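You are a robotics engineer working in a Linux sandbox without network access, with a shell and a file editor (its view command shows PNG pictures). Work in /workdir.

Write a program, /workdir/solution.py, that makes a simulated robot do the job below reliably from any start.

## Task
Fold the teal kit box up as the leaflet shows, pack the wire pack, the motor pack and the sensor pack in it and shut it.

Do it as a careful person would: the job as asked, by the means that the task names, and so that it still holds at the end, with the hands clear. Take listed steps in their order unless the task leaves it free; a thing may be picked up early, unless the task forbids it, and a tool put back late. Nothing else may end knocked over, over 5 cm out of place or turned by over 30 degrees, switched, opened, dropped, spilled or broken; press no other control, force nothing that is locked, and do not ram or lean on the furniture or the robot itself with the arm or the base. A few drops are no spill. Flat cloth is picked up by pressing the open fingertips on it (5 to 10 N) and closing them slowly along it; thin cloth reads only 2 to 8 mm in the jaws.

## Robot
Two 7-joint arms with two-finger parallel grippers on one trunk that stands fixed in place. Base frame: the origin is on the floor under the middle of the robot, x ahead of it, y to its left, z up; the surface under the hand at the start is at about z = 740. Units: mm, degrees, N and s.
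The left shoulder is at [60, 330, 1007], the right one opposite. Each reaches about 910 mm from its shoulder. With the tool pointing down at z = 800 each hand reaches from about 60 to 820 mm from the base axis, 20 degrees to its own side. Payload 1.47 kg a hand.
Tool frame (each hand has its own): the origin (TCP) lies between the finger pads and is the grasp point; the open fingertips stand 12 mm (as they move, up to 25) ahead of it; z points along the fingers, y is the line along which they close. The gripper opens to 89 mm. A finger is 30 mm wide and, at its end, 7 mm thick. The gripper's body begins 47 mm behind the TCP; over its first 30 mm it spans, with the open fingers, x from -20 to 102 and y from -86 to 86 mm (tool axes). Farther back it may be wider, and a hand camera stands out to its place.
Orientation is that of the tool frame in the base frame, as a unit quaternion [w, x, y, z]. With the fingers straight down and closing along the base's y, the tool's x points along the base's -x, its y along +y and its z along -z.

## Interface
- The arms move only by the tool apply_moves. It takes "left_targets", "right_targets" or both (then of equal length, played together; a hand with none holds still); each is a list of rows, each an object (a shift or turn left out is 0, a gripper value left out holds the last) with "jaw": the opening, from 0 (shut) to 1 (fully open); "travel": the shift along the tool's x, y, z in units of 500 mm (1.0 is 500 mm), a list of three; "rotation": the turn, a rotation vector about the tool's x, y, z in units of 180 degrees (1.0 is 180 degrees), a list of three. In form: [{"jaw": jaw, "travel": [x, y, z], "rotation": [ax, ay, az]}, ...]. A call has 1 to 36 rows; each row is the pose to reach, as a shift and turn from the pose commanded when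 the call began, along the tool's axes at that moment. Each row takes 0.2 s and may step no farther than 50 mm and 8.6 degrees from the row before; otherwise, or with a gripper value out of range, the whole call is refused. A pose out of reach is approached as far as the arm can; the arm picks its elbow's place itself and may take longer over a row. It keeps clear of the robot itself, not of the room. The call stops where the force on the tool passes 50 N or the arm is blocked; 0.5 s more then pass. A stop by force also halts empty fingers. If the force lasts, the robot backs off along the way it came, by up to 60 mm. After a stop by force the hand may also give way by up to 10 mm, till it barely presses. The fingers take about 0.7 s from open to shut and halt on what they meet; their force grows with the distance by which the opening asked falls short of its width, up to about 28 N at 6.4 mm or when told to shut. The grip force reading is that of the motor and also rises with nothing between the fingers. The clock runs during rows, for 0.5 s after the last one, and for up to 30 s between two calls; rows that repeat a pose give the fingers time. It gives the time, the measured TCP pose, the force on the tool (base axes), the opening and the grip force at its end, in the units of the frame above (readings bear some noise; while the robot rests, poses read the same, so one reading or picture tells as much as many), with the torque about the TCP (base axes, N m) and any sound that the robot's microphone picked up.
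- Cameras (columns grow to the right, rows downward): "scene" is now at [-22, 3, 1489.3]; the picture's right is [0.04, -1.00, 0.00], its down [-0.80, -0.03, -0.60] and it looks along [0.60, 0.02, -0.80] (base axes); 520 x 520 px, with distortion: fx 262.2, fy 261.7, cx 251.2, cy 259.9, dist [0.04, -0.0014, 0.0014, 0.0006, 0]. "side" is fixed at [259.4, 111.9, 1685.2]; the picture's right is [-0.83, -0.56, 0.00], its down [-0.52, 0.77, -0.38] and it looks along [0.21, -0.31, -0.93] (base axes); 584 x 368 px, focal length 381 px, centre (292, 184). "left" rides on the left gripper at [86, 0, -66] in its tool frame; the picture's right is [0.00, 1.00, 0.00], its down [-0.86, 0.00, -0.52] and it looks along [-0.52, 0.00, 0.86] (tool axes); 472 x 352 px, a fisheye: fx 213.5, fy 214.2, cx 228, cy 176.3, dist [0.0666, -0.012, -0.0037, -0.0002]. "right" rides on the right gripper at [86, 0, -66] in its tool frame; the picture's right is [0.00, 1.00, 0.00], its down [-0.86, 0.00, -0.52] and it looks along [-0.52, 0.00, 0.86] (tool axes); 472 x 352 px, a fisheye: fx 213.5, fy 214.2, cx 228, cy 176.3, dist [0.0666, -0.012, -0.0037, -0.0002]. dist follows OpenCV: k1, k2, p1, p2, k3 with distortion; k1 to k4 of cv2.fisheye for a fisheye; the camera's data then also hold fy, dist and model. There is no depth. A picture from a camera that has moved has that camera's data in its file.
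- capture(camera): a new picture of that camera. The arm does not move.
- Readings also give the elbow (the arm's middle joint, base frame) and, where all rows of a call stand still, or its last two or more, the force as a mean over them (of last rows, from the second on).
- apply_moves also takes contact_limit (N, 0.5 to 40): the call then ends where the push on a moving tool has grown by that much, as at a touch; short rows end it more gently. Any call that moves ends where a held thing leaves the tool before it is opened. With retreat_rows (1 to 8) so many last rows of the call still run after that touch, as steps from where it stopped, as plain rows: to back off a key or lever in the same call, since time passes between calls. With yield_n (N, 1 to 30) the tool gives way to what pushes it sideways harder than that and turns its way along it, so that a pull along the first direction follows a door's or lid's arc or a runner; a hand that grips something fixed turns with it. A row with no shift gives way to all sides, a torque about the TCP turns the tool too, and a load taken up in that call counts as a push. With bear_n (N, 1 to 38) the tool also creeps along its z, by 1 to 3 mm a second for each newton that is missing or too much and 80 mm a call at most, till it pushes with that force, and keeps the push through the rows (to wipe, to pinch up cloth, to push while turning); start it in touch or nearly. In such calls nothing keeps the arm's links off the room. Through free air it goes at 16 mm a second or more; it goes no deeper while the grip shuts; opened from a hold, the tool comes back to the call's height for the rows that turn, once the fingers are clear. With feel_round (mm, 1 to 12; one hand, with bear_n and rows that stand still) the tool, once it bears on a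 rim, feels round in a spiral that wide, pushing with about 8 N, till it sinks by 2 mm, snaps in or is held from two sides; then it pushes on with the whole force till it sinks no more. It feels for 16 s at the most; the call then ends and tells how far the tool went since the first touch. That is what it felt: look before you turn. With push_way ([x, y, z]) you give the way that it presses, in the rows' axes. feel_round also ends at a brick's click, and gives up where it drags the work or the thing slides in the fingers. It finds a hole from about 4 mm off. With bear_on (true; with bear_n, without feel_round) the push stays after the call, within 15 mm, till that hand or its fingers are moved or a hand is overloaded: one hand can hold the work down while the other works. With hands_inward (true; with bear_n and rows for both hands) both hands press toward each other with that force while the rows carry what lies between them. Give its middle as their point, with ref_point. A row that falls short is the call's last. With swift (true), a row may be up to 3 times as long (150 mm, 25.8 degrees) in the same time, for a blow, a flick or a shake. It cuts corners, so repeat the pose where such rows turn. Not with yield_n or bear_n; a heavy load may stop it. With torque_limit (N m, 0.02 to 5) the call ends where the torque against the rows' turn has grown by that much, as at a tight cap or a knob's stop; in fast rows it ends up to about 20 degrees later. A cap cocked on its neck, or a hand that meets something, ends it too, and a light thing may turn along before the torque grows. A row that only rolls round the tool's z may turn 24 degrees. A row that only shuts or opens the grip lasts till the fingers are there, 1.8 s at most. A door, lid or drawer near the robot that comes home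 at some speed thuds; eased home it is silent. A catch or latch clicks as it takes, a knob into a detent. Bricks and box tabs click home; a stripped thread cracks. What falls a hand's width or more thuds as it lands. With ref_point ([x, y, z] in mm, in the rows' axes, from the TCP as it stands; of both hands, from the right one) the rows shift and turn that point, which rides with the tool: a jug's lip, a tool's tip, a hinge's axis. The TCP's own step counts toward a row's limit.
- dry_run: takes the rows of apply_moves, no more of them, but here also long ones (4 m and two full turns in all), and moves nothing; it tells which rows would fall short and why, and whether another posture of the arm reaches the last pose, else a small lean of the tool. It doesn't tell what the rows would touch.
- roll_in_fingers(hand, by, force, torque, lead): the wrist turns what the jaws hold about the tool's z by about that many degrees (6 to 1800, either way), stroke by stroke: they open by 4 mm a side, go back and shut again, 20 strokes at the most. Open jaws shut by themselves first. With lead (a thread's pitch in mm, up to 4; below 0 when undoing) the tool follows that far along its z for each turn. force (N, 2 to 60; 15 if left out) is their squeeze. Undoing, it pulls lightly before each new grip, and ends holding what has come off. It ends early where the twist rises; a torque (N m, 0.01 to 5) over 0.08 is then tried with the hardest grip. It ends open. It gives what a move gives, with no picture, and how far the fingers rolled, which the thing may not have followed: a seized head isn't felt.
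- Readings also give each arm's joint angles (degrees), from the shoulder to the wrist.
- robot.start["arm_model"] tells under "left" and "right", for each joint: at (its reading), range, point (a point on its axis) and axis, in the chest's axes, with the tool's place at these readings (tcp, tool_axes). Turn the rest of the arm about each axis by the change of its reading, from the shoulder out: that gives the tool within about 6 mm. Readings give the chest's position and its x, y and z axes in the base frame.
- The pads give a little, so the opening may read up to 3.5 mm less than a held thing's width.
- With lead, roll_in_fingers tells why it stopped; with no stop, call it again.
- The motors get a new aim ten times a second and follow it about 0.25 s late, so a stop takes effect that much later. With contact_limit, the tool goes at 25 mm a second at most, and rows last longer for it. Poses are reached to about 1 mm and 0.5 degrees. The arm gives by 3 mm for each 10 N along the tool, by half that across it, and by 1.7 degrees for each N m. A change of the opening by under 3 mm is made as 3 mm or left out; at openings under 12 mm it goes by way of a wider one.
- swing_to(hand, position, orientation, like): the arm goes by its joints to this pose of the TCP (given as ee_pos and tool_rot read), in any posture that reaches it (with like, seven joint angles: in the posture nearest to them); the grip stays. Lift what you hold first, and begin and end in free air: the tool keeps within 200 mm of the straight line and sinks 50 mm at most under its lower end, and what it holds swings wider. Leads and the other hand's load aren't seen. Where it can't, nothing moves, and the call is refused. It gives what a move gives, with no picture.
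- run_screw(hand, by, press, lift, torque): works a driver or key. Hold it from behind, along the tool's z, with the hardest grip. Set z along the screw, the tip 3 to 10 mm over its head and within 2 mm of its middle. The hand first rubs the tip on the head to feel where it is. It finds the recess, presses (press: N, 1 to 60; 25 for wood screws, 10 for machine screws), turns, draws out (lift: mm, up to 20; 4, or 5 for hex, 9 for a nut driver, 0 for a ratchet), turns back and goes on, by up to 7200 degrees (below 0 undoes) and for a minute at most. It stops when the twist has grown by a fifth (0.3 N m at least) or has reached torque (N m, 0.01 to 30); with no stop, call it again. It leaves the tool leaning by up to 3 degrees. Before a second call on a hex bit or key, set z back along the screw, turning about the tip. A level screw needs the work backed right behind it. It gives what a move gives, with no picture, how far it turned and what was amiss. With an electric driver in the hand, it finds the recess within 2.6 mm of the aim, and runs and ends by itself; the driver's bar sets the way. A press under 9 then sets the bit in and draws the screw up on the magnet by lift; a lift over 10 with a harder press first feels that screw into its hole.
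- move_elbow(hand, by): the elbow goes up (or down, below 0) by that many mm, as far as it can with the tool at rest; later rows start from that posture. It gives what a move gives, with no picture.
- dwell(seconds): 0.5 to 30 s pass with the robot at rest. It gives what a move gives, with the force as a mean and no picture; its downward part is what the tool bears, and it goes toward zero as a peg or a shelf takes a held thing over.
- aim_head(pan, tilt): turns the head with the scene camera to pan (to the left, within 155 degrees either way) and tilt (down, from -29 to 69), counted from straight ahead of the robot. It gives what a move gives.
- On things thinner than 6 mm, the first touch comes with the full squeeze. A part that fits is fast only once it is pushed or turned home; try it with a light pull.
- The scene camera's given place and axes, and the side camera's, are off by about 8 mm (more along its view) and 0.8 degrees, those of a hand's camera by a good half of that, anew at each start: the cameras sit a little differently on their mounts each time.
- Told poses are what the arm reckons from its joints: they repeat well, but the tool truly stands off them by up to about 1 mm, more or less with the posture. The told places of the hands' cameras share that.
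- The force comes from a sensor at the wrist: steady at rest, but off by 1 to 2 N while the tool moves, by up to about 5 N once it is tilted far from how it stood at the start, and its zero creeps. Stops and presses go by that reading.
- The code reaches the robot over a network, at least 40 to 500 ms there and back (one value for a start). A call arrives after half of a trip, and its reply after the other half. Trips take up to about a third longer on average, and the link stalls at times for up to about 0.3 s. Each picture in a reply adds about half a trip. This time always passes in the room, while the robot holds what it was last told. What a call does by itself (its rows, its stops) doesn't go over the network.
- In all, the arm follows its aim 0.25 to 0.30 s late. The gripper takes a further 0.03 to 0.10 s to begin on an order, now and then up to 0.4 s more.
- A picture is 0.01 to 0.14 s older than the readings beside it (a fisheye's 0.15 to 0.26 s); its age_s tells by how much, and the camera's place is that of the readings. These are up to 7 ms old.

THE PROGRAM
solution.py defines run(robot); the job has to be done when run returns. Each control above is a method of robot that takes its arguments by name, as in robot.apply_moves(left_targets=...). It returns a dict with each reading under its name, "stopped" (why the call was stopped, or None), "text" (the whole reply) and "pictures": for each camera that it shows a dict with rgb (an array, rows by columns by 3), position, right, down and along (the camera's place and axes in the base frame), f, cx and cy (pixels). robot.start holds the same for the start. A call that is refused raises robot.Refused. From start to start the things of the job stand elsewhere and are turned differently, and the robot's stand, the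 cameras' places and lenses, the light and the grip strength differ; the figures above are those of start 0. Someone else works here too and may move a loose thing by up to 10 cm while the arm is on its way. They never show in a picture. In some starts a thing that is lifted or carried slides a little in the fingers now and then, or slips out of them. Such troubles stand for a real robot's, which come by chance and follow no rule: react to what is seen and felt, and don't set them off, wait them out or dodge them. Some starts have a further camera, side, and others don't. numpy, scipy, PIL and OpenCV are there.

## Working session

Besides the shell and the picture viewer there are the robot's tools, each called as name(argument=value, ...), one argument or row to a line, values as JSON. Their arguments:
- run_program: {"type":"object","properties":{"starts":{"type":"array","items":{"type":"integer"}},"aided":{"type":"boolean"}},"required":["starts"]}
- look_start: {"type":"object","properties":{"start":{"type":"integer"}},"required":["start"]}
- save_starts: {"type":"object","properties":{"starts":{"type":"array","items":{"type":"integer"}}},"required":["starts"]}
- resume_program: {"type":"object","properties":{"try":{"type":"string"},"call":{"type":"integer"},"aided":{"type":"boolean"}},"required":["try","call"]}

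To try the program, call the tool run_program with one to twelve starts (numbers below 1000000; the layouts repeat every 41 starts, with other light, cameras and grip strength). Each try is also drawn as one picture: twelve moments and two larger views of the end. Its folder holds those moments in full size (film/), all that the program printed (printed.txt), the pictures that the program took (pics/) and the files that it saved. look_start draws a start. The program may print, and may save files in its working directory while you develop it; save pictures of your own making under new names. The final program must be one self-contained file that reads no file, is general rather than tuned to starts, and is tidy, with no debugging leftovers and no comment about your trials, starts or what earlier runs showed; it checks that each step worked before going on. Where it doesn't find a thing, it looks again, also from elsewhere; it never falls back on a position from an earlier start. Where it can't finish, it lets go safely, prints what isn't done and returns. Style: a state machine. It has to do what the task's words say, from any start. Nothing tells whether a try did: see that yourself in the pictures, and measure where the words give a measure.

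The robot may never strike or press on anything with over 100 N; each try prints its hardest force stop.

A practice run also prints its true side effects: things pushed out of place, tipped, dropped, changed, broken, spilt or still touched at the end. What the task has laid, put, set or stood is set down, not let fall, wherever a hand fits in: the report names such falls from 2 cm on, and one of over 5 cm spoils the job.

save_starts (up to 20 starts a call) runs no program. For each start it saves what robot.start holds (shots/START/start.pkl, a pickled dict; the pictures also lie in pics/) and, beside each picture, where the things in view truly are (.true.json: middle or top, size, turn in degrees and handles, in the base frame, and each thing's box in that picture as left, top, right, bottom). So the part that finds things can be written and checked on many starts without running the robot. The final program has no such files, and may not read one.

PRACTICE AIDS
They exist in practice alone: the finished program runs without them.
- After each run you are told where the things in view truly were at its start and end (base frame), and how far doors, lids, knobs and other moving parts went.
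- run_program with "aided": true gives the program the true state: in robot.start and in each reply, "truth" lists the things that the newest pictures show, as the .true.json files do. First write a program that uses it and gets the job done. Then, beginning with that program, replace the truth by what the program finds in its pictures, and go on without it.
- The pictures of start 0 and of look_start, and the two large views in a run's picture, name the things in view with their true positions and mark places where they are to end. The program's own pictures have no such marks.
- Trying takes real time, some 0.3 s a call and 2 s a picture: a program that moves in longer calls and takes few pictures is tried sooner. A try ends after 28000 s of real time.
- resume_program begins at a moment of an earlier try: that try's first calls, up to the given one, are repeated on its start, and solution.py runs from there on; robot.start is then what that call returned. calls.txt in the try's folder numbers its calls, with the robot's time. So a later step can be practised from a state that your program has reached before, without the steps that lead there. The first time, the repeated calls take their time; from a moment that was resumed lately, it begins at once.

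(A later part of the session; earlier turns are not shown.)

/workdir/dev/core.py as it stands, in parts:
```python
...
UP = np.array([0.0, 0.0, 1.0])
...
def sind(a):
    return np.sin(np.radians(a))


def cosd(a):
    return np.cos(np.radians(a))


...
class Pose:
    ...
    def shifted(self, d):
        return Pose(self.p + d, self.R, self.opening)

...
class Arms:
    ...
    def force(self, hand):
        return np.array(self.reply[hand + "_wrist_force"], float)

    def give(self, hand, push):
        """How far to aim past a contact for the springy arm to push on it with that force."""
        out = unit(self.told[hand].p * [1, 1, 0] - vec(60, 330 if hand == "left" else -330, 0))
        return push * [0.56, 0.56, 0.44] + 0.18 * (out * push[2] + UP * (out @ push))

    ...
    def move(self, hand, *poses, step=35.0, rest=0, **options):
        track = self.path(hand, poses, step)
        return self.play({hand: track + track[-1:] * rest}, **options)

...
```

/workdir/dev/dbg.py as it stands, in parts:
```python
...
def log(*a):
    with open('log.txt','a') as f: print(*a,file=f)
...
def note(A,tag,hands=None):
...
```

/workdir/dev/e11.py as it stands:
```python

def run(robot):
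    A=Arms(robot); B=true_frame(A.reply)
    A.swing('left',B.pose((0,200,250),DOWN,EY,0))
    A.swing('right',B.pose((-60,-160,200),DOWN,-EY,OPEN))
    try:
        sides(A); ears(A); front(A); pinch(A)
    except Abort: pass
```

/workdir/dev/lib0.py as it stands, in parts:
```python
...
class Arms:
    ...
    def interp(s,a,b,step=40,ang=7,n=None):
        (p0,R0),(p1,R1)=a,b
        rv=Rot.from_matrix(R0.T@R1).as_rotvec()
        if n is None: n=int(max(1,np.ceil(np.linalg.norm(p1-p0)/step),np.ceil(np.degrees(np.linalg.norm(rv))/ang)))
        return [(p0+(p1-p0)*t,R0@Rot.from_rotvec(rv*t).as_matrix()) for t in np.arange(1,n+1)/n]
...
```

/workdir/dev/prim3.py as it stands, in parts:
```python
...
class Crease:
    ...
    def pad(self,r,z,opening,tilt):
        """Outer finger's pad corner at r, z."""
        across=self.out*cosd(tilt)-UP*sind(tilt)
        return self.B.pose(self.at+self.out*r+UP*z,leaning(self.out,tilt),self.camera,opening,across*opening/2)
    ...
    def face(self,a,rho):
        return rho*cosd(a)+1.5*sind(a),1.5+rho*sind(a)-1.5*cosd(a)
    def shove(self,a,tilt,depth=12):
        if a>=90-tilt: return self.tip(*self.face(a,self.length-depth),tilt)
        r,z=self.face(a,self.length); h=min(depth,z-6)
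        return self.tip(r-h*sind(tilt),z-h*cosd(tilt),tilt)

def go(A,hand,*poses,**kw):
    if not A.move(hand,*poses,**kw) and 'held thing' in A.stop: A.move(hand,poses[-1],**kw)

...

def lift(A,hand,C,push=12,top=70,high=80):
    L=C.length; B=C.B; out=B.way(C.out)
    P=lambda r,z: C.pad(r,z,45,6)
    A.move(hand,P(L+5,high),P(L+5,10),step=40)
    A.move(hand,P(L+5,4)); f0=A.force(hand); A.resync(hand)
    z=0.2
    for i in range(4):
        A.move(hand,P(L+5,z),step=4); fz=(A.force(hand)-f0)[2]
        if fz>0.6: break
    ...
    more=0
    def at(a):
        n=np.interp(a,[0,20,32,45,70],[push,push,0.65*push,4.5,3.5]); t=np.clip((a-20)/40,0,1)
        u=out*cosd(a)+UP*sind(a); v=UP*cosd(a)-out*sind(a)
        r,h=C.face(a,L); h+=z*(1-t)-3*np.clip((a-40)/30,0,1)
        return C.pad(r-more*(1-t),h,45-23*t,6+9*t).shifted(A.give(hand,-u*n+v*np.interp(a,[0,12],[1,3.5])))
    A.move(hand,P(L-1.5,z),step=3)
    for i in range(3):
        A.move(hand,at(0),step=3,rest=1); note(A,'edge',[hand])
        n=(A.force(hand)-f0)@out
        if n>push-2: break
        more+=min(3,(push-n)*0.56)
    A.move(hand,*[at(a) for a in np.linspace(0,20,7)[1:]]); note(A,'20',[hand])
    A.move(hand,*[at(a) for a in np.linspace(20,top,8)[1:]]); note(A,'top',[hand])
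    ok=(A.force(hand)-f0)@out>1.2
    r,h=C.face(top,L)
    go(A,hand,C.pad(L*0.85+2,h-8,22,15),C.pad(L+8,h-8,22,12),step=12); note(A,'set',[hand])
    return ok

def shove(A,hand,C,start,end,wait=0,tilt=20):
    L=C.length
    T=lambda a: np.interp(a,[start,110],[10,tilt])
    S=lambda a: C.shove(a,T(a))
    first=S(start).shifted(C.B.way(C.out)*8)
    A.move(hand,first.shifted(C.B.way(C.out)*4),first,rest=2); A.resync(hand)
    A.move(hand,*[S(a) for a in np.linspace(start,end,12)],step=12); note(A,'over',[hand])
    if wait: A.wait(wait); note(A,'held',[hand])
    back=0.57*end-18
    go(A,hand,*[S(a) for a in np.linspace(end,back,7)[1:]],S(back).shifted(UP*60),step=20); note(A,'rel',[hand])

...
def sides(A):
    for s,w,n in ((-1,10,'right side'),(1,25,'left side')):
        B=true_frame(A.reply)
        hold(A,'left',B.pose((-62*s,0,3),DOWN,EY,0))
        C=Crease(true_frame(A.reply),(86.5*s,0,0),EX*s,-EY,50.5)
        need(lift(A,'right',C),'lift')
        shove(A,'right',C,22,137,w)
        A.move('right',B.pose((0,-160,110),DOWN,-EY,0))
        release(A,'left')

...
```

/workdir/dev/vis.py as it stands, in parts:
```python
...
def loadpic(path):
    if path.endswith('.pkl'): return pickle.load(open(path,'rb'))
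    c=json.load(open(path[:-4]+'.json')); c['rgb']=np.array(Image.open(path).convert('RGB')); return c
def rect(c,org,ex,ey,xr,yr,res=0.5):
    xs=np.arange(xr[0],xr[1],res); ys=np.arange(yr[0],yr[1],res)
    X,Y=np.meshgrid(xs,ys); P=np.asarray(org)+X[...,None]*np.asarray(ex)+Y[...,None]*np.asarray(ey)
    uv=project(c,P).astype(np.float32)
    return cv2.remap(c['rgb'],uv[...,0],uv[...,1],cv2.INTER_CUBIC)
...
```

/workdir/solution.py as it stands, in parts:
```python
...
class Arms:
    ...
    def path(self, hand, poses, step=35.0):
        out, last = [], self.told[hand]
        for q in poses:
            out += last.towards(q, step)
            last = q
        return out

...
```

```bash
cd /workdir; cat runs/019_start22/log.txt; cat runs/019_start22/calls.txt | head -60; cat runs/019_start22/printed.txt
```

```text
20s hold2 | L(60.9 0.0 2.9) F(-0.4 -0.6 34.0) o0 | box(400 -82 741) y3
25s table z2.0 | R(-119.1 0.3 2.8) F(-2.3 0.3 5.4) o46 | box(400 -82 741) y3
27s edge | R(-113.4 -1.2 3.1) F(-11.9 -0.3 0.3) o47 | box(400 -82 741) y3
29s 20 | R(-110.0 -1.3 20.2) F(-10.4 0.0 -0.4) o47 | box(401 -82 741) y3 RS=20
31s top | R(-93.8 -1.0 50.5) F(-9.6 -6.0 13.3) o23 | box(401 -82 741) y3 RS=66
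33s set | R(-133.7 -0.7 42.9) F(0.3 -0.0 -0.2) o22 | box(401 -82 741) y3 RS=30
38s over | R(-65.6 0.8 27.7) F(-1.4 -1.3 2.7) o0 | box(401 -82 741) y3 RS=134
48s held | R(-65.8 0.9 27.7) F(-0.8 -0.3 3.0) o0 | box(401 -82 741) y3 RS=133
50s rel | R(-116.9 0.6 91.5) F(0.3 -0.2 0.4) o0 | box(401 -82 741) y3 RS=79
64s hold2 | L(-62.2 0.9 2.5) F(-1.6 2.3 36.9) o0 | box(401 -82 741) y3 RS=79
68s table z0.5 | R(120.4 0.1 3.1) F(0.3 -0.4 1.7) o45 | box(401 -82 741) y3 RS=79
71s edge | R(113.8 -0.2 3.4) F(9.3 0.6 -0.3) o46 | box(401 -82 741) y3 RS=79
72s edge | R(113.3 -0.3 4.1) F(10.5 0.5 0.2) o47 | box(401 -82 741) y3 LS=2 RS=79
74s 20 | R(109.8 -1.1 19.9) F(10.9 -0.1 -0.3) o47 | box(400 -82 741) y3 LS=20 RS=79
76s top | R(92.3 -0.7 46.8) F(0.4 -0.0 -0.1) o21 | box(400 -82 741) y3 LS=13 RS=79
78s set | R(133.9 0.1 42.4) F(0.3 -0.0 0.0) o21 | box(400 -82 741) y3 LS=13 RS=79
ABORT lift
1 6.2 s swing_to
2 11.8 s swing_to
3 14.4 s apply_moves
4 15.4 s apply_moves
5 17.2 s apply_moves
6 18.7 s apply_moves
7 19.9 s apply_moves
8 22.3 s apply_moves
9 23.1 s apply_moves
10 24.8 s apply_moves
11 26.0 s apply_moves
12 27.2 s apply_moves
13 29.1 s apply_moves
14 31.1 s apply_moves
15 32.8 s apply_moves
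16 34.4 s apply_moves
17 37.5 s apply_moves
18 48.1 s dwell
19 50.5 s apply_moves
20 53.1 s apply_moves
21 55.0 s apply_moves
22 56.3 s apply_moves
23 58.2 s apply_moves
24 59.2 s apply_moves
25 61.1 s apply_moves
26 62.5 s apply_moves
27 63.6 s apply_moves
28 65.8 s apply_moves
29 67.5 s apply_moves
30 68.5 s apply_moves
31 69.7 s apply_moves
32 71.0 s apply_moves
33 72.0 s apply_moves
34 73.9 s apply_moves
35 76.5 s apply_moves
36 78.1 s apply_moves
```

View /workdir/runs/019_start22/film.png

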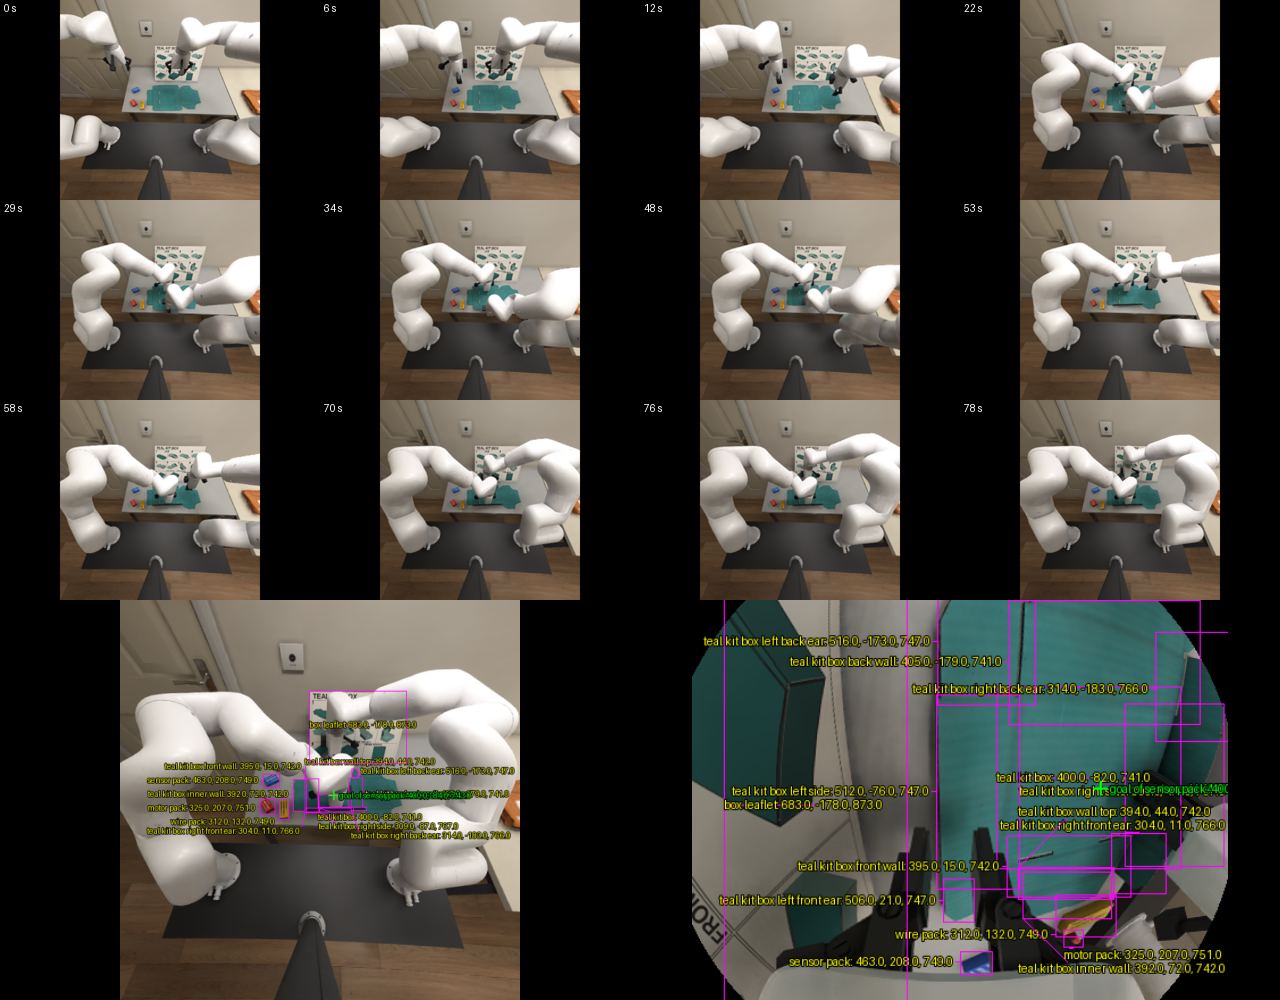

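```bash
cd /workdir; cat > clear.py <<'E'
import json,glob,os,numpy as np
def rot(a): a=np.radians(a); return np.array([[np.cos(a),-np.sin(a)],[np.sin(a),np.cos(a)]])
for s in sorted(map(int,os.listdir('shots'))):
    th={}
    for f in glob.glob(f'shots/{s}/pics/*.true.json'):
        for t in json.load(open(f))['things']: th[t['name']]=t
    b=th['teal kit box']; yaw=(b['yaw']+90)%180-90; hand=1 if abs(b['yaw'])>90 else -1
    R=rot(yaw); c=np.array(b['centre'][:2])
    loc=lambda p:(R.T@(np.array(p[:2])-c))*[1,hand]
    l=th.get('box leaflet')
    o='%2d c(%d,%d) y%d h%d'%(s,c[0],c[1],yaw,hand)
    if l: o+=' leaf%s y%d'%(np.round(loc(l['centre'])).astype(int),(l['yaw']-yaw+90)%180-90)
    for k in ('wire pack','motor pack','sensor pack'):
        if k in th: o+=' %s%s'%(k[0],np.round(loc(th[k]['centre'])).astype(int))
    print(o)
E
python3 clear.py
```

```text
 0 c(406,-171) y-2 h1 w[ 68 240] m[184 283] s[218 183]
 1 c(639,-108) y14 h1 w[-223  227] m[-176  148] s[-49 286]
 2 c(331,-97) y17 h1 leaf[ 250 -237] y74 w[ 12 263] m[272  62] s[157 232]
 3 c(396,-147) y-5 h1 w[171 212] m[ 15 258] s[-127  213]
 4 c(429,-30) y6 h1 leaf[ 246 -126] y83 w[-35 268] m[126 269] s[225 267]
 5 c(353,-122) y-6 h1 leaf[292 -54] y-83 w[-94 316] m[ -8 316] s[187 311]
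 6 c(336,-186) y-6 h1 leaf[308 -27] y-86 w[ 42 266] m[-109  272] s[178 304]
 7 c(366,-111) y-14 h1 leaf[291 -74] y-81 w[ 26 314] m[144 255] s[ -2 211]
 8 c(383,-97) y-13 h1 leaf[256   3] y-77 w[-142  300] m[ 73 322] s[-33 283]
 9 c(404,-177) y-2 h1 w[ 13 276] m[135 228] s[ 87 355]
10 c(416,-11) y6 h1 w[ 19 280] m[174 273] s[174 161]
11 c(380,-181) y1 h1 leaf[250 -62] y86 w[-22 279] m[ 57 259] s[213 323]
12 c(394,-109) y-30 h1 leaf[315  50] y-60 w[-69 259] m[-164  202] s[112 278]
13 c(350,-269) y-6 h1 leaf[290   2] y-87 w[-106  238] m[183 295] s[ -6 336]
14 c(476,-121) y-22 h1 leaf[271  11] y-72 w[117 246] m[-18 243] s[-141  165]
15 c(426,-102) y-6 h1 leaf[262 -17] y-81 w[-142  318] m[-43 249] s[229 275]
16 c(344,-105) y23 h1 w[151 263] m[ 53 259] s[263  77]
17 c(409,-102) y-29 h1 leaf[299  40] y-64 w[-123  266] m[ 43 252] s[ 15 328]
18 c(406,-130) y-17 h1 leaf[288  25] y-70 w[ 38 387] m[-41 248] s[ 89 298]
19 c(378,-149) y2 h1 leaf[ 246 -241] y84 w[  2 252] m[-112  240] s[146 237]
20 c(487,-168) y10 h1 leaf[243 -89] y81 w[-81 289] m[230 321] s[119 234]
21 c(377,-262) y23 h1 leaf[ 257 -201] y67 w[ 90 318] m[177 216] s[345 162]
22 c(400,-81) y3 h1 leaf[ 278 -112] y87 w[-77 217] m[-60 292] s[ 78 285]
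23 c(457,-245) y2 h1 w[204 320] m[-46 302] s[ 48 264]
24 c(358,-147) y-2 h1 leaf[274 -37] y88 w[-101  275] m[200 240] s[  6 266]
25 c(394,-64) y-15 h1 leaf[314 -31] y-75 w[-94 259] m[ 90 252] s[  7 318]
26 c(341,-135) y-2 h1 leaf[ 302 -115] y-88 w[165 268] m[ 84 247] s[-17 290]
27 c(493,-189) y11 h-1 w[ 147 -351] m[  13 -411] s[ 311 -322]
28 c(416,-70) y-19 h1 leaf[261  78] y-74 w[104 325] m[-105  238] s[  7 309]
29 c(434,-161) y27 h1 w[156 182] m[227 103] s[218 275]
30 c(334,-138) y-8 h1 leaf[322 -37] y-82 w[-135  353] m[-113  224] s[-21 385]
31 c(480,-242) y1 h1 w[-85 286] m[ 50 252] s[204 243]
32 c(363,-243) y-11 h1 leaf[339 -82] y-84 w[-50 341] m[ 39 271] s[145 257]
33 c(441,-145) y-28 h1 w[ 36 450] m[-182  302] s[-116  393]
34 c(411,-163) y1 h1 w[ -5 254] m[105 227] s[185 143]
35 c(421,-70) y-13 h1 w[-129  265] m[ 98 256] s[194 330]
36 c(394,-201) y-15 h1 w[-148  238] m[-19 265] s[ 75 310]
37 c(426,-181) y8 h1 leaf[ 298 -110] y82 w[-27 271] m[115 336] s[213 345]
38 c(434,-128) y8 h1 w[119 236] m[259 253] s[-37 284]
39 c(399,-75) y-5 h1 leaf[289 -29] y-87 w[-85 363] m[-46 260] s[ 38 326]
40 c(418,-69) y9 h1 w[-11 314] m[130 257] s[256 126]
```

```bash
cd /workdir/dev; python3 - <<'E'
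s=open('prim3.py').read()
a=s.index("    more=0\n"); b=s.index("def shove(")
s=s[:a]+'''    more=0
    def at(a):
        tilt=np.interp(a,[15,40],[6,15])
        u=out*cosd(a)+UP*sind(a); v=UP*cosd(a)-out*sind(a)
        n=np.interp(a,[0,35,50,65,80],[push,push,0.5*push,2,1])
        lag=np.interp(a,[25,40,65],[0,2,13])
        r,h=C.face(a,L)
        return C.pad(r-more*np.interp(a,[35,60],[1,0])-lag*sind(tilt),h+z-lag*cosd(tilt),45,tilt).shifted(A.give(hand,-u*n+v*np.interp(a,[0,12],[1,3.5])))
    A.move(hand,P(L-1.5,z),step=3)
    for i in range(3):
        A.move(hand,at(0),step=3,rest=1); note(A,'edge',[hand])
        n=(A.force(hand)-f0)@out
        if n>push-2: break
        more+=min(3,(push-n)*0.56)
    for a0,a1 in ((0,20),(20,35),(35,50),(50,65),(65,80)):
        if a0<top: A.move(hand,*[at(a) for a in np.linspace(a0,min(a1,top),6)[1:]]); note(A,'lift%d'%a1,[hand])
    ok=(A.force(hand)-f0)@out>1.2
    r,h=C.face(top,L)
    go(A,hand,C.pad(L*0.85+2,h-8,45,15),C.pad(L+14,h-4,45,12),step=12); note(A,'set',[hand])
    return ok

'''+s[b:]
s=s.replace("top=70,high","top=80,high").replace("shove(A,'right',C,22,137,w)","shove(A,'right',C,30,137,w)")
open('prim3.py','w').write(s)
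E
cat core.py dbg.py prim3.py e11.py > ../solution.py
```

```text
(no output)
```

run_program(
  starts=[32,30],
  aided=true,
)

```text
start 32: the program ran to its end; ended at 230 s after 108 calls; force stops 6, the hardest at 56 N; side effects: starter box is still touched; picture: runs/020_start32/film.png
truly, at the start (base frame, mm): teal kit box middle [363.0, -243.0, 741.0], turned 169.0 degrees; wire pack middle [379.0, 101.0, 749.0], turned -172.0 degrees; teal kit box inside top [363.0, -245.0, 743.0], turned 169.0 degrees; motor pack middle [453.0, 16.0, 751.0], turned 74.0 degrees; sensor pack middle [554.0, -18.0, 749.0], turned -28.0 degrees; teal kit box left back ear middle [455.0, -360.0, 741.0], turned to 0.0 degrees (shut 90.0, open 0.0); teal kit box inner wall middle [393.0, -92.0, 741.0], turned to -0.0 degrees (shut 90.0, open 0.0); teal kit box back wall middle [345.0, -339.0, 741.0], turned to -0.0 degrees (shut 90.0, open 0.0); teal kit box left side middle [473.0, -265.0, 741.0], turned to -0.0 degrees (shut 90.0, open 0.0); teal kit box wall top middle [387.0, -120.0, 741.0], turned to -0.0 degrees (shut 90.0, open 0.0); teal kit box left lid wing middle [426.0, -452.0, 741.0], turned to 0.0 degrees (shut 90.0, open 0.0); teal kit box lid middle [327.0, -429.0, 741.0], turned to -0.0 degrees (shut 90.0, open 0.0); box leaflet middle [680.0, -388.0, 873.0], turned -95.0 degrees; teal kit box front wall middle [382.0, -148.0, 741.0], turned to -0.0 degrees (shut 90.0, open 0.0); teal kit box left front ear middle [492.0, -169.0, 741.0], turned to -0.0 degrees (shut 90.0, open 0.0); teal kit box right back ear middle [235.0, -317.0, 741.0], turned to 0.0 degrees (shut 90.0, open 0.0)
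truly, at the end (base frame, mm): teal kit box middle [418.0, -259.0, 741.0], turned 171.0 degrees; wire pack middle [379.0, 101.0, 749.0], turned -172.0 degrees; teal kit box inside top [418.0, -261.0, 743.0], turned 171.0 degrees; motor pack middle [453.0, 16.0, 751.0], turned 74.0 degrees; sensor pack middle [554.0, -18.0, 749.0], turned -28.0 degrees; teal kit box back wall middle [403.0, -355.0, 741.0], turned to 0.2 degrees (shut 90.0, open 0.0); teal kit box inner wall middle [441.0, -106.0, 743.0], turned to 0.4 degrees (shut 90.0, open 0.0); teal kit box wall top middle [437.0, -135.0, 742.0], turned to 0.2 degrees (shut 90.0, open 0.0); teal kit box right back ear middle [298.0, -339.0, 758.0], turned to 0.0 degrees (shut 90.0, open 0.0); teal kit box right side middle [313.0, -243.0, 758.0], turned to 39.4 degrees (shut 90.0, open 0.0); teal kit box front wall middle [432.0, -163.0, 742.0], turned to 0.5 degrees (shut 90.0, open 0.0); teal kit box left back ear middle [514.0, -372.0, 742.0], turned to 0.7 degrees (shut 90.0, open 0.0); teal kit box left side middle [529.0, -276.0, 742.0], turned to 1.0 degrees (shut 90.0, open 0.0); teal kit box lid middle [389.0, -446.0, 742.0], turned to -0.1 degrees (shut 90.0, open 0.0); teal kit box right front ear middle [328.0, -147.0, 758.0], turned to -0.1 degrees (shut 90.0, open 0.0); teal kit box left front ear middle [543.0, -180.0, 743.0], turned to 1.1 degrees (shut 90.0, open 0.0)
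truly, parts that move: teal kit box left back ear turns from 90 (shut) to 0 (open) degrees: 0 at the start, 0 to 0.8 on the way, 0.7 at the end; teal kit box inner wall turns from 90 (shut) to 0 (open) degrees: -0 at the start, -0 to 7.8 on the way, 0.4 at the end; teal kit box back wall turns from 90 (shut) to 0 (open) degrees: -0 at the start, -1.3 to 0.3 on the way, 0.2 at the end; teal kit box left side turns from 90 (shut) to 0 (open) degrees: -0 at the start, -0 to 1.2 on the way, 1 at the end; teal kit box wall top turns from 90 (shut) to 0 (open) degrees: -0 at the start, -0 to 8.7 on the way, 0.2 at the end; teal kit box left lid wing turns from 90 (shut) to 0 (open) degrees: 0 at the start, 0 to 0.7 on the way, 0.7 at the end; teal kit box lid turns from 90 (shut) to 0 (open) degrees: -0 at the start, -0.1 to 0.1 on the way, -0.1 at the end; teal kit box front wall turns from 90 (shut) to 0 (open) degrees: -0 at the start, -0 to 11.7 on the way, 0.5 at the end

start 30: the program ran to its end; ended at 37 s after 18 calls; force stops 0; side effects: starter box is still touched; picture: runs/020_start30/film.png
truly, at the start (base frame, mm): teal kit box middle [334.0, -138.0, 741.0], turned 172.0 degrees; wire pack middle [249.0, 230.0, 749.0], turned 82.0 degrees; teal kit box inside top [334.0, -140.0, 743.0], turned 172.0 degrees; motor pack middle [253.0, 100.0, 751.0], turned 133.0 degrees; sensor pack middle [367.0, 246.0, 749.0], turned -154.0 degrees; ceiling light key middle [739.0, 100.0, 1100.0], slid to -0.0 (shut 0.0, open 2.0); teal kit box front wall middle [348.0, -42.0, 741.0], turned to -0.0 degrees (shut 90.0, open 0.0); teal kit box left side middle [445.0, -154.0, 741.0], turned to -0.0 degrees (shut 90.0, open 0.0); teal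 kit box wall top middle [352.0, -13.0, 741.0], turned to -0.0 degrees (shut 90.0, open 0.0); teal kit box left front ear middle [459.0, -57.0, 741.0], turned to -0.0 degrees (shut 90.0, open 0.0); teal kit box inner wall middle [356.0, 15.0, 741.0], turned to -0.0 degrees (shut 90.0, open 0.0); teal kit box back wall middle [321.0, -234.0, 741.0], turned to -0.0 degrees (shut 90.0, open 0.0); teal kit box right side middle [223.0, -123.0, 741.0], turned to -0.0 degrees (shut 90.0, open 0.0); teal kit box right front ear middle [237.0, -26.0, 741.0], turned to -0.0 degrees (shut 90.0, open 0.0); teal kit box left back ear middle [432.0, -249.0, 741.0], turned to 0.0 degrees (shut 90.0, open 0.0); box leaflet middle [648.0, -219.0, 873.0], turned -90.0 degrees
truly, at the end (base frame, mm): teal kit box middle [334.0, -138.0, 741.0], turned 172.0 degrees; wire pack middle [249.0, 230.0, 749.0], turned 82.0 degrees; teal kit box inside top [334.0, -140.0, 743.0], turned 172.0 degrees; motor pack middle [253.0, 100.0, 751.0], turned 133.0 degrees; sensor pack middle [367.0, 246.0, 749.0], turned -154.0 degrees; teal kit box left side middle [445.0, -154.0, 741.0], turned to 0.1 degrees (shut 90.0, open 0.0); teal kit box right side middle [223.0, -123.0, 742.0], turned to 0.0 degrees (shut 90.0, open 0.0); teal kit box left front ear middle [459.0, -57.0, 742.0], turned to 0.0 degrees (shut 90.0, open 0.0); teal kit box left back ear middle [432.0, -250.0, 742.0], turned to 0.1 degrees (shut 90.0, open 0.0); teal kit box front wall middle [348.0, -42.0, 742.0], turned to 0.0 degrees (shut 90.0, open 0.0); teal kit box back wall middle [321.0, -235.0, 741.0], turned to 0.1 degrees (shut 90.0, open 0.0); teal kit box right front ear middle [237.0, -26.0, 742.0], turned to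 0.0 degrees (shut 90.0, open 0.0); teal kit box right back ear middle [210.0, -218.0, 742.0], turned to 0.0 degrees (shut 90.0, open 0.0); teal kit box wall top middle [352.0, -13.0, 742.0], turned to -0.0 degrees (shut 90.0, open 0.0); teal kit box inner wall middle [356.0, 15.0, 742.0], turned to -0.0 degrees (shut 90.0, open 0.0); teal kit box left lid wing middle [408.0, -343.0, 742.0], turned to -0.0 degrees (shut 90.0, open 0.0)
truly, parts that move: ceiling light key slides from 0 (shut) to 2 (open) mm: -0 at the start, -0 to -0 on the way, -0 at the end; teal kit box front wall turns from 90 (shut) to 0 (open) degrees: -0 at the start, -0 to -0 on the way, 0 at the end; teal kit box left side turns from 90 (shut) to 0 (open) degrees: -0 at the start, -0 to 0.1 on the way, 0.1 at the end; teal kit box wall top turns from 90 (shut) to 0 (open) degrees: -0 at the start, -0 to -0 on the way, -0 at the end; teal kit box left front ear turns from 90 (shut) to 0 (open) degrees: -0 at the start, -0 to -0 on the way, 0 at the end; teal kit box inner wall turns from 90 (shut) to 0 (open) degrees: -0 at the start, -0 to -0 on the way, -0 at the end; teal kit box back wall turns from 90 (shut) to 0 (open) degrees: -0 at the start, -0 to 0.1 on the way, 0.1 at the end; teal kit box right side turns from 90 (shut) to 0 (open) degrees: -0 at the start, -0 to -0 on the way, 0 at the end
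```

```bash
cd /workdir; for d in $(ls -d runs/* | tail -2); do echo $d; cat $d/log.txt; done
```

```text
runs/020_start30
20s hold2 | L(61.7 0.3 2.8) F(-0.8 0.7 33.5) o0 | box(334 -138 741) y-8
28s table z-2.5 | R(-119.8 0.4 0.5) F(0.5 -0.2 2.2) o45 | box(334 -138 741) y-8
30s edge | R(-116.9 0.8 -0.0) F(-26.8 3.8 4.6) o50 | box(334 -138 741) y-8
32s 20 | R(-105.3 0.5 17.9) F(-0.2 -0.1 0.1) o45 | box(334 -138 741) y-8
35s top | R(-84.2 -0.2 49.7) F(-0.2 -0.1 0.2) o22 | box(334 -138 741) y-8
37s set | R(-134.4 0.3 45.2) F(0.1 0.2 0.2) o22 | box(334 -138 741) y-8
ABORT lift
runs/020_start32
20s hold3 | L(60.6 0.7 2.5) F(-0.0 0.2 32.9) o0 | box(363 -243 741) y-11
28s table z-2.3 | R(-118.9 1.0 0.2) F(-1.0 -1.0 2.2) o45 | box(363 -244 741) y-11
30s edge | R(-113.1 -0.2 0.6) F(-9.8 1.1 -0.2) o47 | box(364 -244 741) y-11
31s edge | R(-112.7 -0.4 0.4) F(-12.0 0.5 0.5) o48 | box(364 -244 741) y-11
   ! stopped in row 3 (right hand): the held thing left the tool; the commanded pose is now the measured one
35s 20 | R(-112.2 -1.5 5.3) F(-0.5 -0.8 -1.9) o45 | box(366 -245 741) y-11 LS=1 RS=6
   ! right hand out of reach, approached as far as the arm can: row 4 (row 4: the arm would meet the robot's body; short by 4.0 mm and 2.0 degrees)
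37s top | R(-106.0 -0.3 38.3) F(-3.6 -1.3 -1.4) o26 | box(366 -245 741) y-11 LS=1 RS=48
   ! right hand out of reach, approached as far as the arm can: row 1 (row 1: the arm would meet the robot's body; short by 9.0 mm and 0.0 degrees)
38s set | R(-105.5 -0.1 39.3) F(-3.4 -1.5 -1.2) o22 | box(366 -245 741) y-11 RS=51
   ! right hand out of reach, approached as far as the arm can: row 1 (row 1: the arm would meet the robot's body; short by 18.0 mm and 1.0 degrees)
   ! right hand out of reach, approached as far as the arm can: row 1 (row 1: the arm would meet the robot's body; short by 10.0 mm and 1.0 degrees)
40s over | R(-104.1 0.3 40.6) F(-2.3 -0.4 1.1) o4 | box(366 -245 741) y-11 RS=64
51s held | R(-104.2 0.3 40.5) F(-1.3 0.0 2.4) o4 | box(366 -245 741) y-11 RS=64
   ! right hand out of reach, approached as far as the arm can: row 1 (row 1: the arm would meet the robot's body; short by 9.0 mm and 0.0 degrees)
51s rel | R(-104.2 0.3 40.5) F(-1.1 -0.1 2.1) o4 | box(366 -245 741) y-11 RS=64
   ! stopped in row 3 (left hand): the force on the tool passed its limit at 50 N (the readings are from after the stop); the commanded pose is now the measured one
   ! left hand out of reach, approached as far as the arm can: row 3 (row 3: the arm would meet the other arm; short by 17.0 mm and 0.0 degrees)
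   ! stopped in row 4 (right hand): the force on the tool passed its limit at 56 N (the readings are from after the stop) (hand on the other arm); the commanded pose
   ! stopped in row 11 (right hand): the force on the tool passed its limit at 52 N (the readings are from after the stop) (hand on the other arm); the commanded pos
   ! stopped in row 12 (left hand): the force on the tool passed its limit at 54 N (the readings are from after the stop) (hand on the other arm); the commanded pose
   ! stopped in row 12 (right hand): the force on the tool passed its limit at 54 N (the readings are from after the stop) (hand on the other arm); the commanded pos
68s hold3 | L(-7.8 12.5 88.2) F(4.6 1.7 3.7) o0 | box(414 -257 755) y-9 TILT6 BW=-1 LS=1 RS=57 LFE=1
   ! right hand out of reach, approached as far as the arm can: row 2 (row 2: the arm would meet the other arm; short by 6.0 mm and 1.0 degrees) stopped in row 3 (left hand): the force on the tool passed its limit at 54 N (the readings are from after the stop) (hand on the other arm); the commanded pose 
   ! right hand out of reach, approached as far as the arm can: row 2 (row 2: the arm would meet the other arm; short by 13.0 mm and 2.0 degrees)
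   ! right hand out of reach, approached as far as the arm can: row 1 (row 1: the arm would meet the other arm; short by 4.0 mm and 0.0 degrees)
   ! right hand out of reach, approached as far as the arm can: row 1 (row 1: the arm would meet the other arm; short by 4.0 mm and 0.0 degrees)
72s table z0.2 | R(-52.1 8.6 39.3) F(-37.0 2.1 3.0) o46 | box(420 -259 742) y-9 LS=1 RS=40 LFE=1
74s edge | R(-56.7 5.4 35.5) F(-27.4 0.3 2.4) o46 | box(420 -259 742) y-9 LS=1 RS=40 LFE=1
76s 20 | R(-64.3 1.3 44.8) F(-18.5 -3.6 -9.6) o46 | box(420 -259 742) y-9 LS=1 RS=40 LFE=1
78s top | R(-93.6 -0.8 66.0) F(-13.1 -4.3 -11.3) o22 | box(420 -259 742) y-9 LS=1 RS=40 LFE=1
   ! right hand out of reach, approached as far as the arm can: row 4 (row 4: the arm would meet the other arm; short by 6.0 mm and 0.0 degrees)
79s set | R(-75.9 1.5 67.5) F(-33.4 -1.5 -10.4) o22 | box(420 -259 742) y-9 LS=1 RS=40 LFE=1
   ! right hand out of reach, approached as far as the arm can: row 1 (row 1: the arm would meet the other arm; short by 18.0 mm and 1.0 degrees)
   ! right hand out of reach, approached as far as the arm can: row 1 (row 1: the arm would meet the other arm; short by 12.0 mm and 1.0 degrees)
81s over | R(-76.7 1.9 67.7) F(-32.7 -2.1 -10.5) o0 | box(420 -259 742) y-9 LS=1 RS=40 LFE=1
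107s held | R(-76.7 1.9 67.7) F(-32.8 -2.1 -10.6) o0 | box(420 -259 742) y-9 LS=1 RS=40 LFE=1
   ! right hand out of reach, approached as far as the arm can: row 1 (row 1: the arm would meet the other arm; short by 9.0 mm and 0.0 degrees)
108s rel | R(-76.7 1.9 67.7) F(-32.8 -2.2 -10.6) o0 | box(420 -259 742) y-9 LS=1 RS=40 LFE=1
   ! right hand out of reach, approached as far as the arm can: row 4 (row 4: joint 2, 4 at its end (1 is at the shoulder); short by 13.0 mm and 1.0 degrees)
121s hold2 | L(46.5 129.5 2.6) F(0.2 2.0 20.3) o78 | box(419 -259 742) y-9 LS=1 RS=40 LFE=1
   ! right hand out of reach, approached as far as the arm can: row 1 (row 1: joint 2, 4 at its end (1 is at the shoulder); short by 23.0 mm and 0.0 degrees)
124s ear start | R(-90.4 -110.1 35.9) F(-0.4 -0.2 -0.1) o8 | box(419 -259 742) y-9 LS=1 RS=40 LFE=1
126s ear | R(-63.1 -100.3 36.5) F(-0.4 -0.1 0.1) o8 | box(419 -259 742) y-9 LS=1 RS=40 LFE=1
129s ear | R(-49.5 -60.3 36.7) F(-0.2 -0.1 -0.1) o8 | box(419 -259 742) y-9 LS=1 RS=40 LFE=1
131s ear | R(-71.1 -30.5 36.3) F(-0.2 -0.2 -0.1) o8 | box(419 -259 742) y-9 LS=1 RS=40 LFE=1
138s ear done | R(-49.9 -76.9 101.3) F(-0.3 -0.2 -0.1) o20 | box(419 -259 742) y-9 LS=1 RS=40 LFE=1
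144s ear start | R(91.1 -110.0 35.4) F(-0.3 -0.1 0.0) o6 | box(419 -259 742) y-9 LS=1 LFE=1
145s ear | R(64.0 -100.4 35.4) F(0.1 -0.1 -0.2) o6 | box(419 -259 742) y-9 LS=1 LFE=1
148s ear | R(49.4 -60.8 35.8) F(-0.3 -0.1 -0.2) o6 | box(419 -259 742) y-9 LS=1 LFE=1
151s ear | R(71.1 -31.2 35.4) F(-0.2 0.2 0.0) o6 | box(419 -259 742) y-9 LS=1 RS=40 LFE=1
158s ear done | R(49.6 -76.6 100.1) F(-0.3 -0.0 -0.2) o20 | box(419 -259 742) y-9 LS=1 LFE=1
   ! stopped in row 4 (left hand): the held thing left the tool; the commanded pose is now the measured one
167s hold1 | R(-1.3 -189.9 2.4) F(1.6 -0.6 21.1) o79 | box(418 -259 742) y-9 LFE=1
173s ear start | L(-91.4 109.7 36.1) F(-0.3 0.3 0.1) o7 | box(418 -259 742) y-9 RS=40
174s ear | L(-63.9 100.7 36.5) F(-0.3 0.1 -0.4) o7 | box(418 -259 742) y-9 RS=40
177s ear | L(-49.6 60.2 36.2) F(-0.2 0.3 -0.1) o7 | box(418 -259 742) y-9 RS=40
180s ear | L(-71.3 30.7 35.8) F(-0.2 0.3 -0.2) o7 | box(418 -259 742) y-9 RS=40
187s ear done | L(-49.8 76.5 100.0) F(0.4 0.2 0.0) o20 | box(418 -259 742) y-9 RS=40
192s ear start | L(91.6 110.3 35.5) F(-0.0 0.2 0.1) o6 | box(418 -259 742) y-9 LS=1 LFE=1
194s ear | L(64.6 100.6 35.5) F(-0.1 -0.0 -0.1) o6 | box(418 -259 742) y-9 LS=1 LFE=1
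197s ear | L(50.5 60.6 35.0) F(-0.3 -0.1 0.1) o6 | box(418 -259 742) y-9 LS=1 LFE=1
200s ear | L(71.8 30.6 35.9) F(-0.3 0.4 -0.3) o6 | box(418 -259 742) y-9 LS=1 LFE=1
206s ear done | L(50.1 76.3 99.2) F(-0.4 -0.2 0.2) o20 | box(418 -259 742) y-9 LFE=1
   ! stopped in row 3 (right hand): the held thing left the tool; the commanded pose is now the measured one
217s hold1 | R(-1.9 -40.9 2.9) F(2.0 0.0 30.7) o0 | box(418 -259 741) y-9 LS=1 RS=39
221s table z-0.5 | L(0.2 160.6 3.1) F(-0.7 -0.2 2.0) o46 | box(418 -259 741) y-9 LS=1 RS=39 LFE=1
223s edge | L(0.2 155.0 2.8) F(-0.9 4.4 2.4) o46 | box(418 -259 741) y-9 LS=1 RS=39 LFE=1
224s edge | L(0.4 154.7 2.9) F(-0.7 5.7 1.5) o46 | box(418 -259 741) y-9 LS=1 RS=39 LFE=1
226s 20 | L(0.2 147.0 38.8) F(-0.1 4.8 0.4) o46 | box(418 -259 741) y-9 IW=8 WT=9 FW=12 LS=1 RS=39 LFE=1
228s top | L(-0.1 129.4 80.1) F(-0.1 0.1 0.3) o30 | box(418 -259 741) y-9 LS=1 RS=39 LFE=1
230s set | L(-0.3 175.5 70.5) F(-0.3 -0.1 0.1) o22 | box(418 -259 741) y-9 LS=1 RS=39 LFE=1
ABORT chain
```

```bash
cd /workdir; grep -c "lift%d" solution.py dev/prim3.py runs/020_start32/solution.py; ls -la --time-style=full-iso solution.py runs/020_start32/solution.py runs/020_start30/log.txt runs/020_start32/log.txt; cat > dev/mont.py <<'E'
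import sys; sys.path.insert(0,'/workdir/dev')
from vis import *
import glob
ims=[]
for s in map(int,sys.argv[2:]):
    c=loadpic(f'/workdir/shots/{s}/pics/000_scene.png')
    im=rect(c,(0,0,740),(0,-1,0),(-1,0,0),(-450,700),(-850,-100),3.6)
    for x in (200,300,400,500,600):
        cv2.line(im,(0,int((850-x)/3.6)),(8,int((850-x)/3.6)),(255,255,0),1)
    cv2.line(im,(int(450/3.6),200),(int(450/3.6),208),(255,255,0),1)
    cv2.putText(im,str(s),(10,15),0,0.5,(255,255,0),1); ims.append(im)
while len(ims)%5: ims.append(ims[0]*0)
Image.fromarray(np.vstack([np.hstack(ims[i:i+5]) for i in range(0,len(ims),5)])).save(sys.argv[1])
E
python3 dev/mont.py v/m1.png $(seq 0 19); python3 dev/mont.py v/m2.png $(seq 20 40)
```

```text
solution.py:1
dev/prim3.py:1
runs/020_start32/solution.py:1
-rw-r--r-- 1 agent agent   457 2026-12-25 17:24:09.704051242 +0000 runs/020_start30/log.txt
-rw-r--r-- 1 agent agent  7938 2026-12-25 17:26:59.736366630 +0000 runs/020_start32/log.txt
-rw-r--r-- 1 agent agent 18357 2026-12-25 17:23:39.543457630 +0000 runs/020_start32/solution.py
-rw-r--r-- 1 agent agent 18357 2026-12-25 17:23:23.358780543 +0000 solution.py
```

View /workdir/v/m1.png

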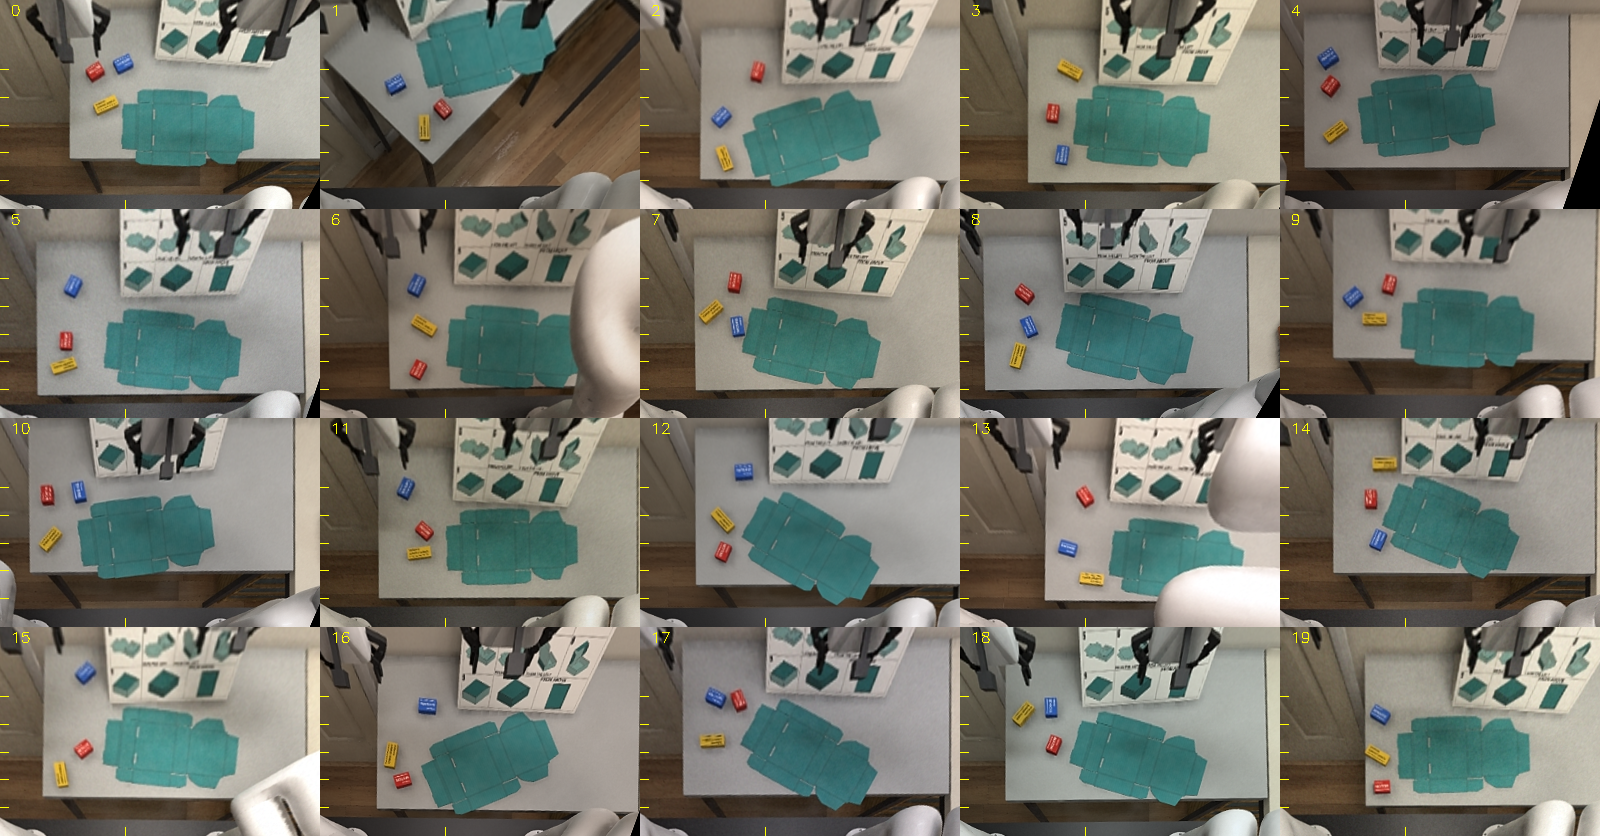

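View /workdir/v/m2.png

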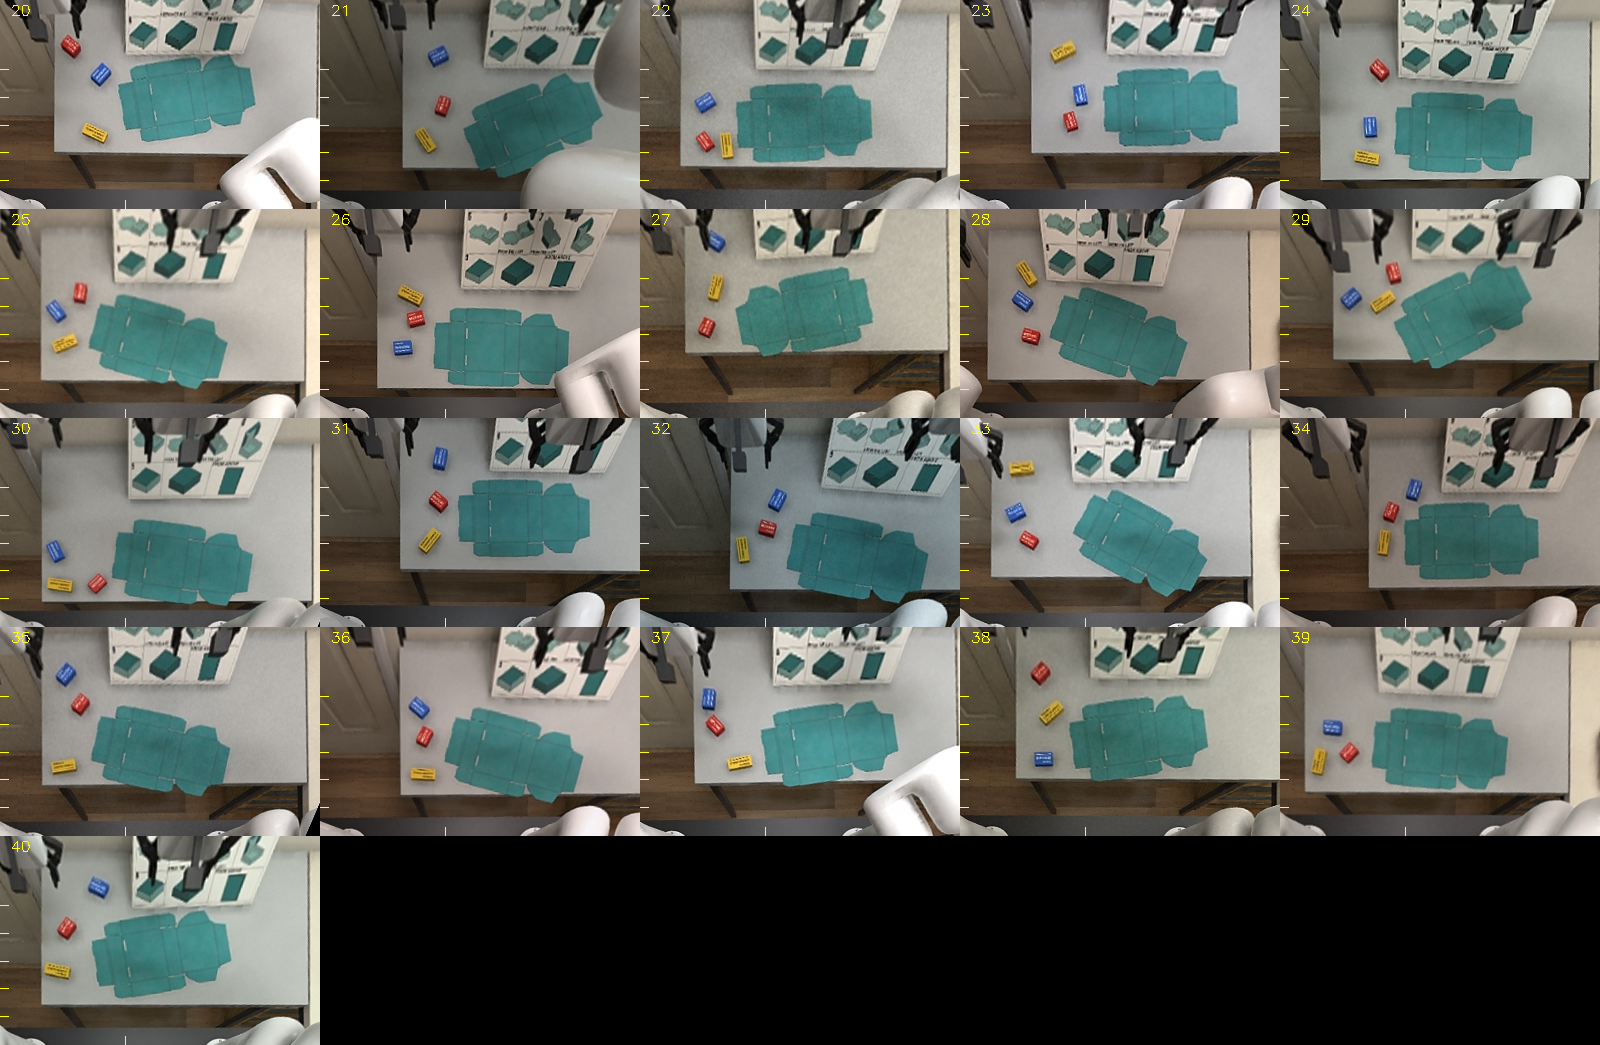

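```bash
cd /workdir/dev; python3 - <<'E'
s=open('prim3.py').read()
i=s.index("def shove(self,a,tilt,depth=12):", s.index("def lift("))
j=s.index("def shove(A,hand")
s=s[:i]+s[j:]
open('prim3.py','w').write(s)
E
grep -n "^def \|^class " prim3.py; cat core.py dbg.py prim3.py e11.py > ../solution.py; python3 -m py_compile ../solution.py
cat > /workdir/L <<'E'
#!/bin/bash
n=$(ls /workdir/runs | tail -1 | cut -c1-3); for d in /workdir/runs/${n}_*; do echo $d; tail -${1:-100} $d/log.txt; done
E
```

```text
3:def leaning(toward, angle):
5:def ang(A,name):
7:class Abort(Exception): pass
8:def need(ok,why):
11:class Crease:
28:def go(A,hand,*poses,**kw):
31:def hold(A,hand,q,force=38,high=80):
42:def release(A,hand,high=80):
47:def lift(A,hand,C,push=12,top=80,high=80):
80:def shove(A,hand,C,start,end,wait=0,tilt=20):
91:def ear(A,hand,sx,sy,end=152,wait=2):
105:def sides(A):
115:def ears(A):
125:def front(A):
145:def pinch(A):
```

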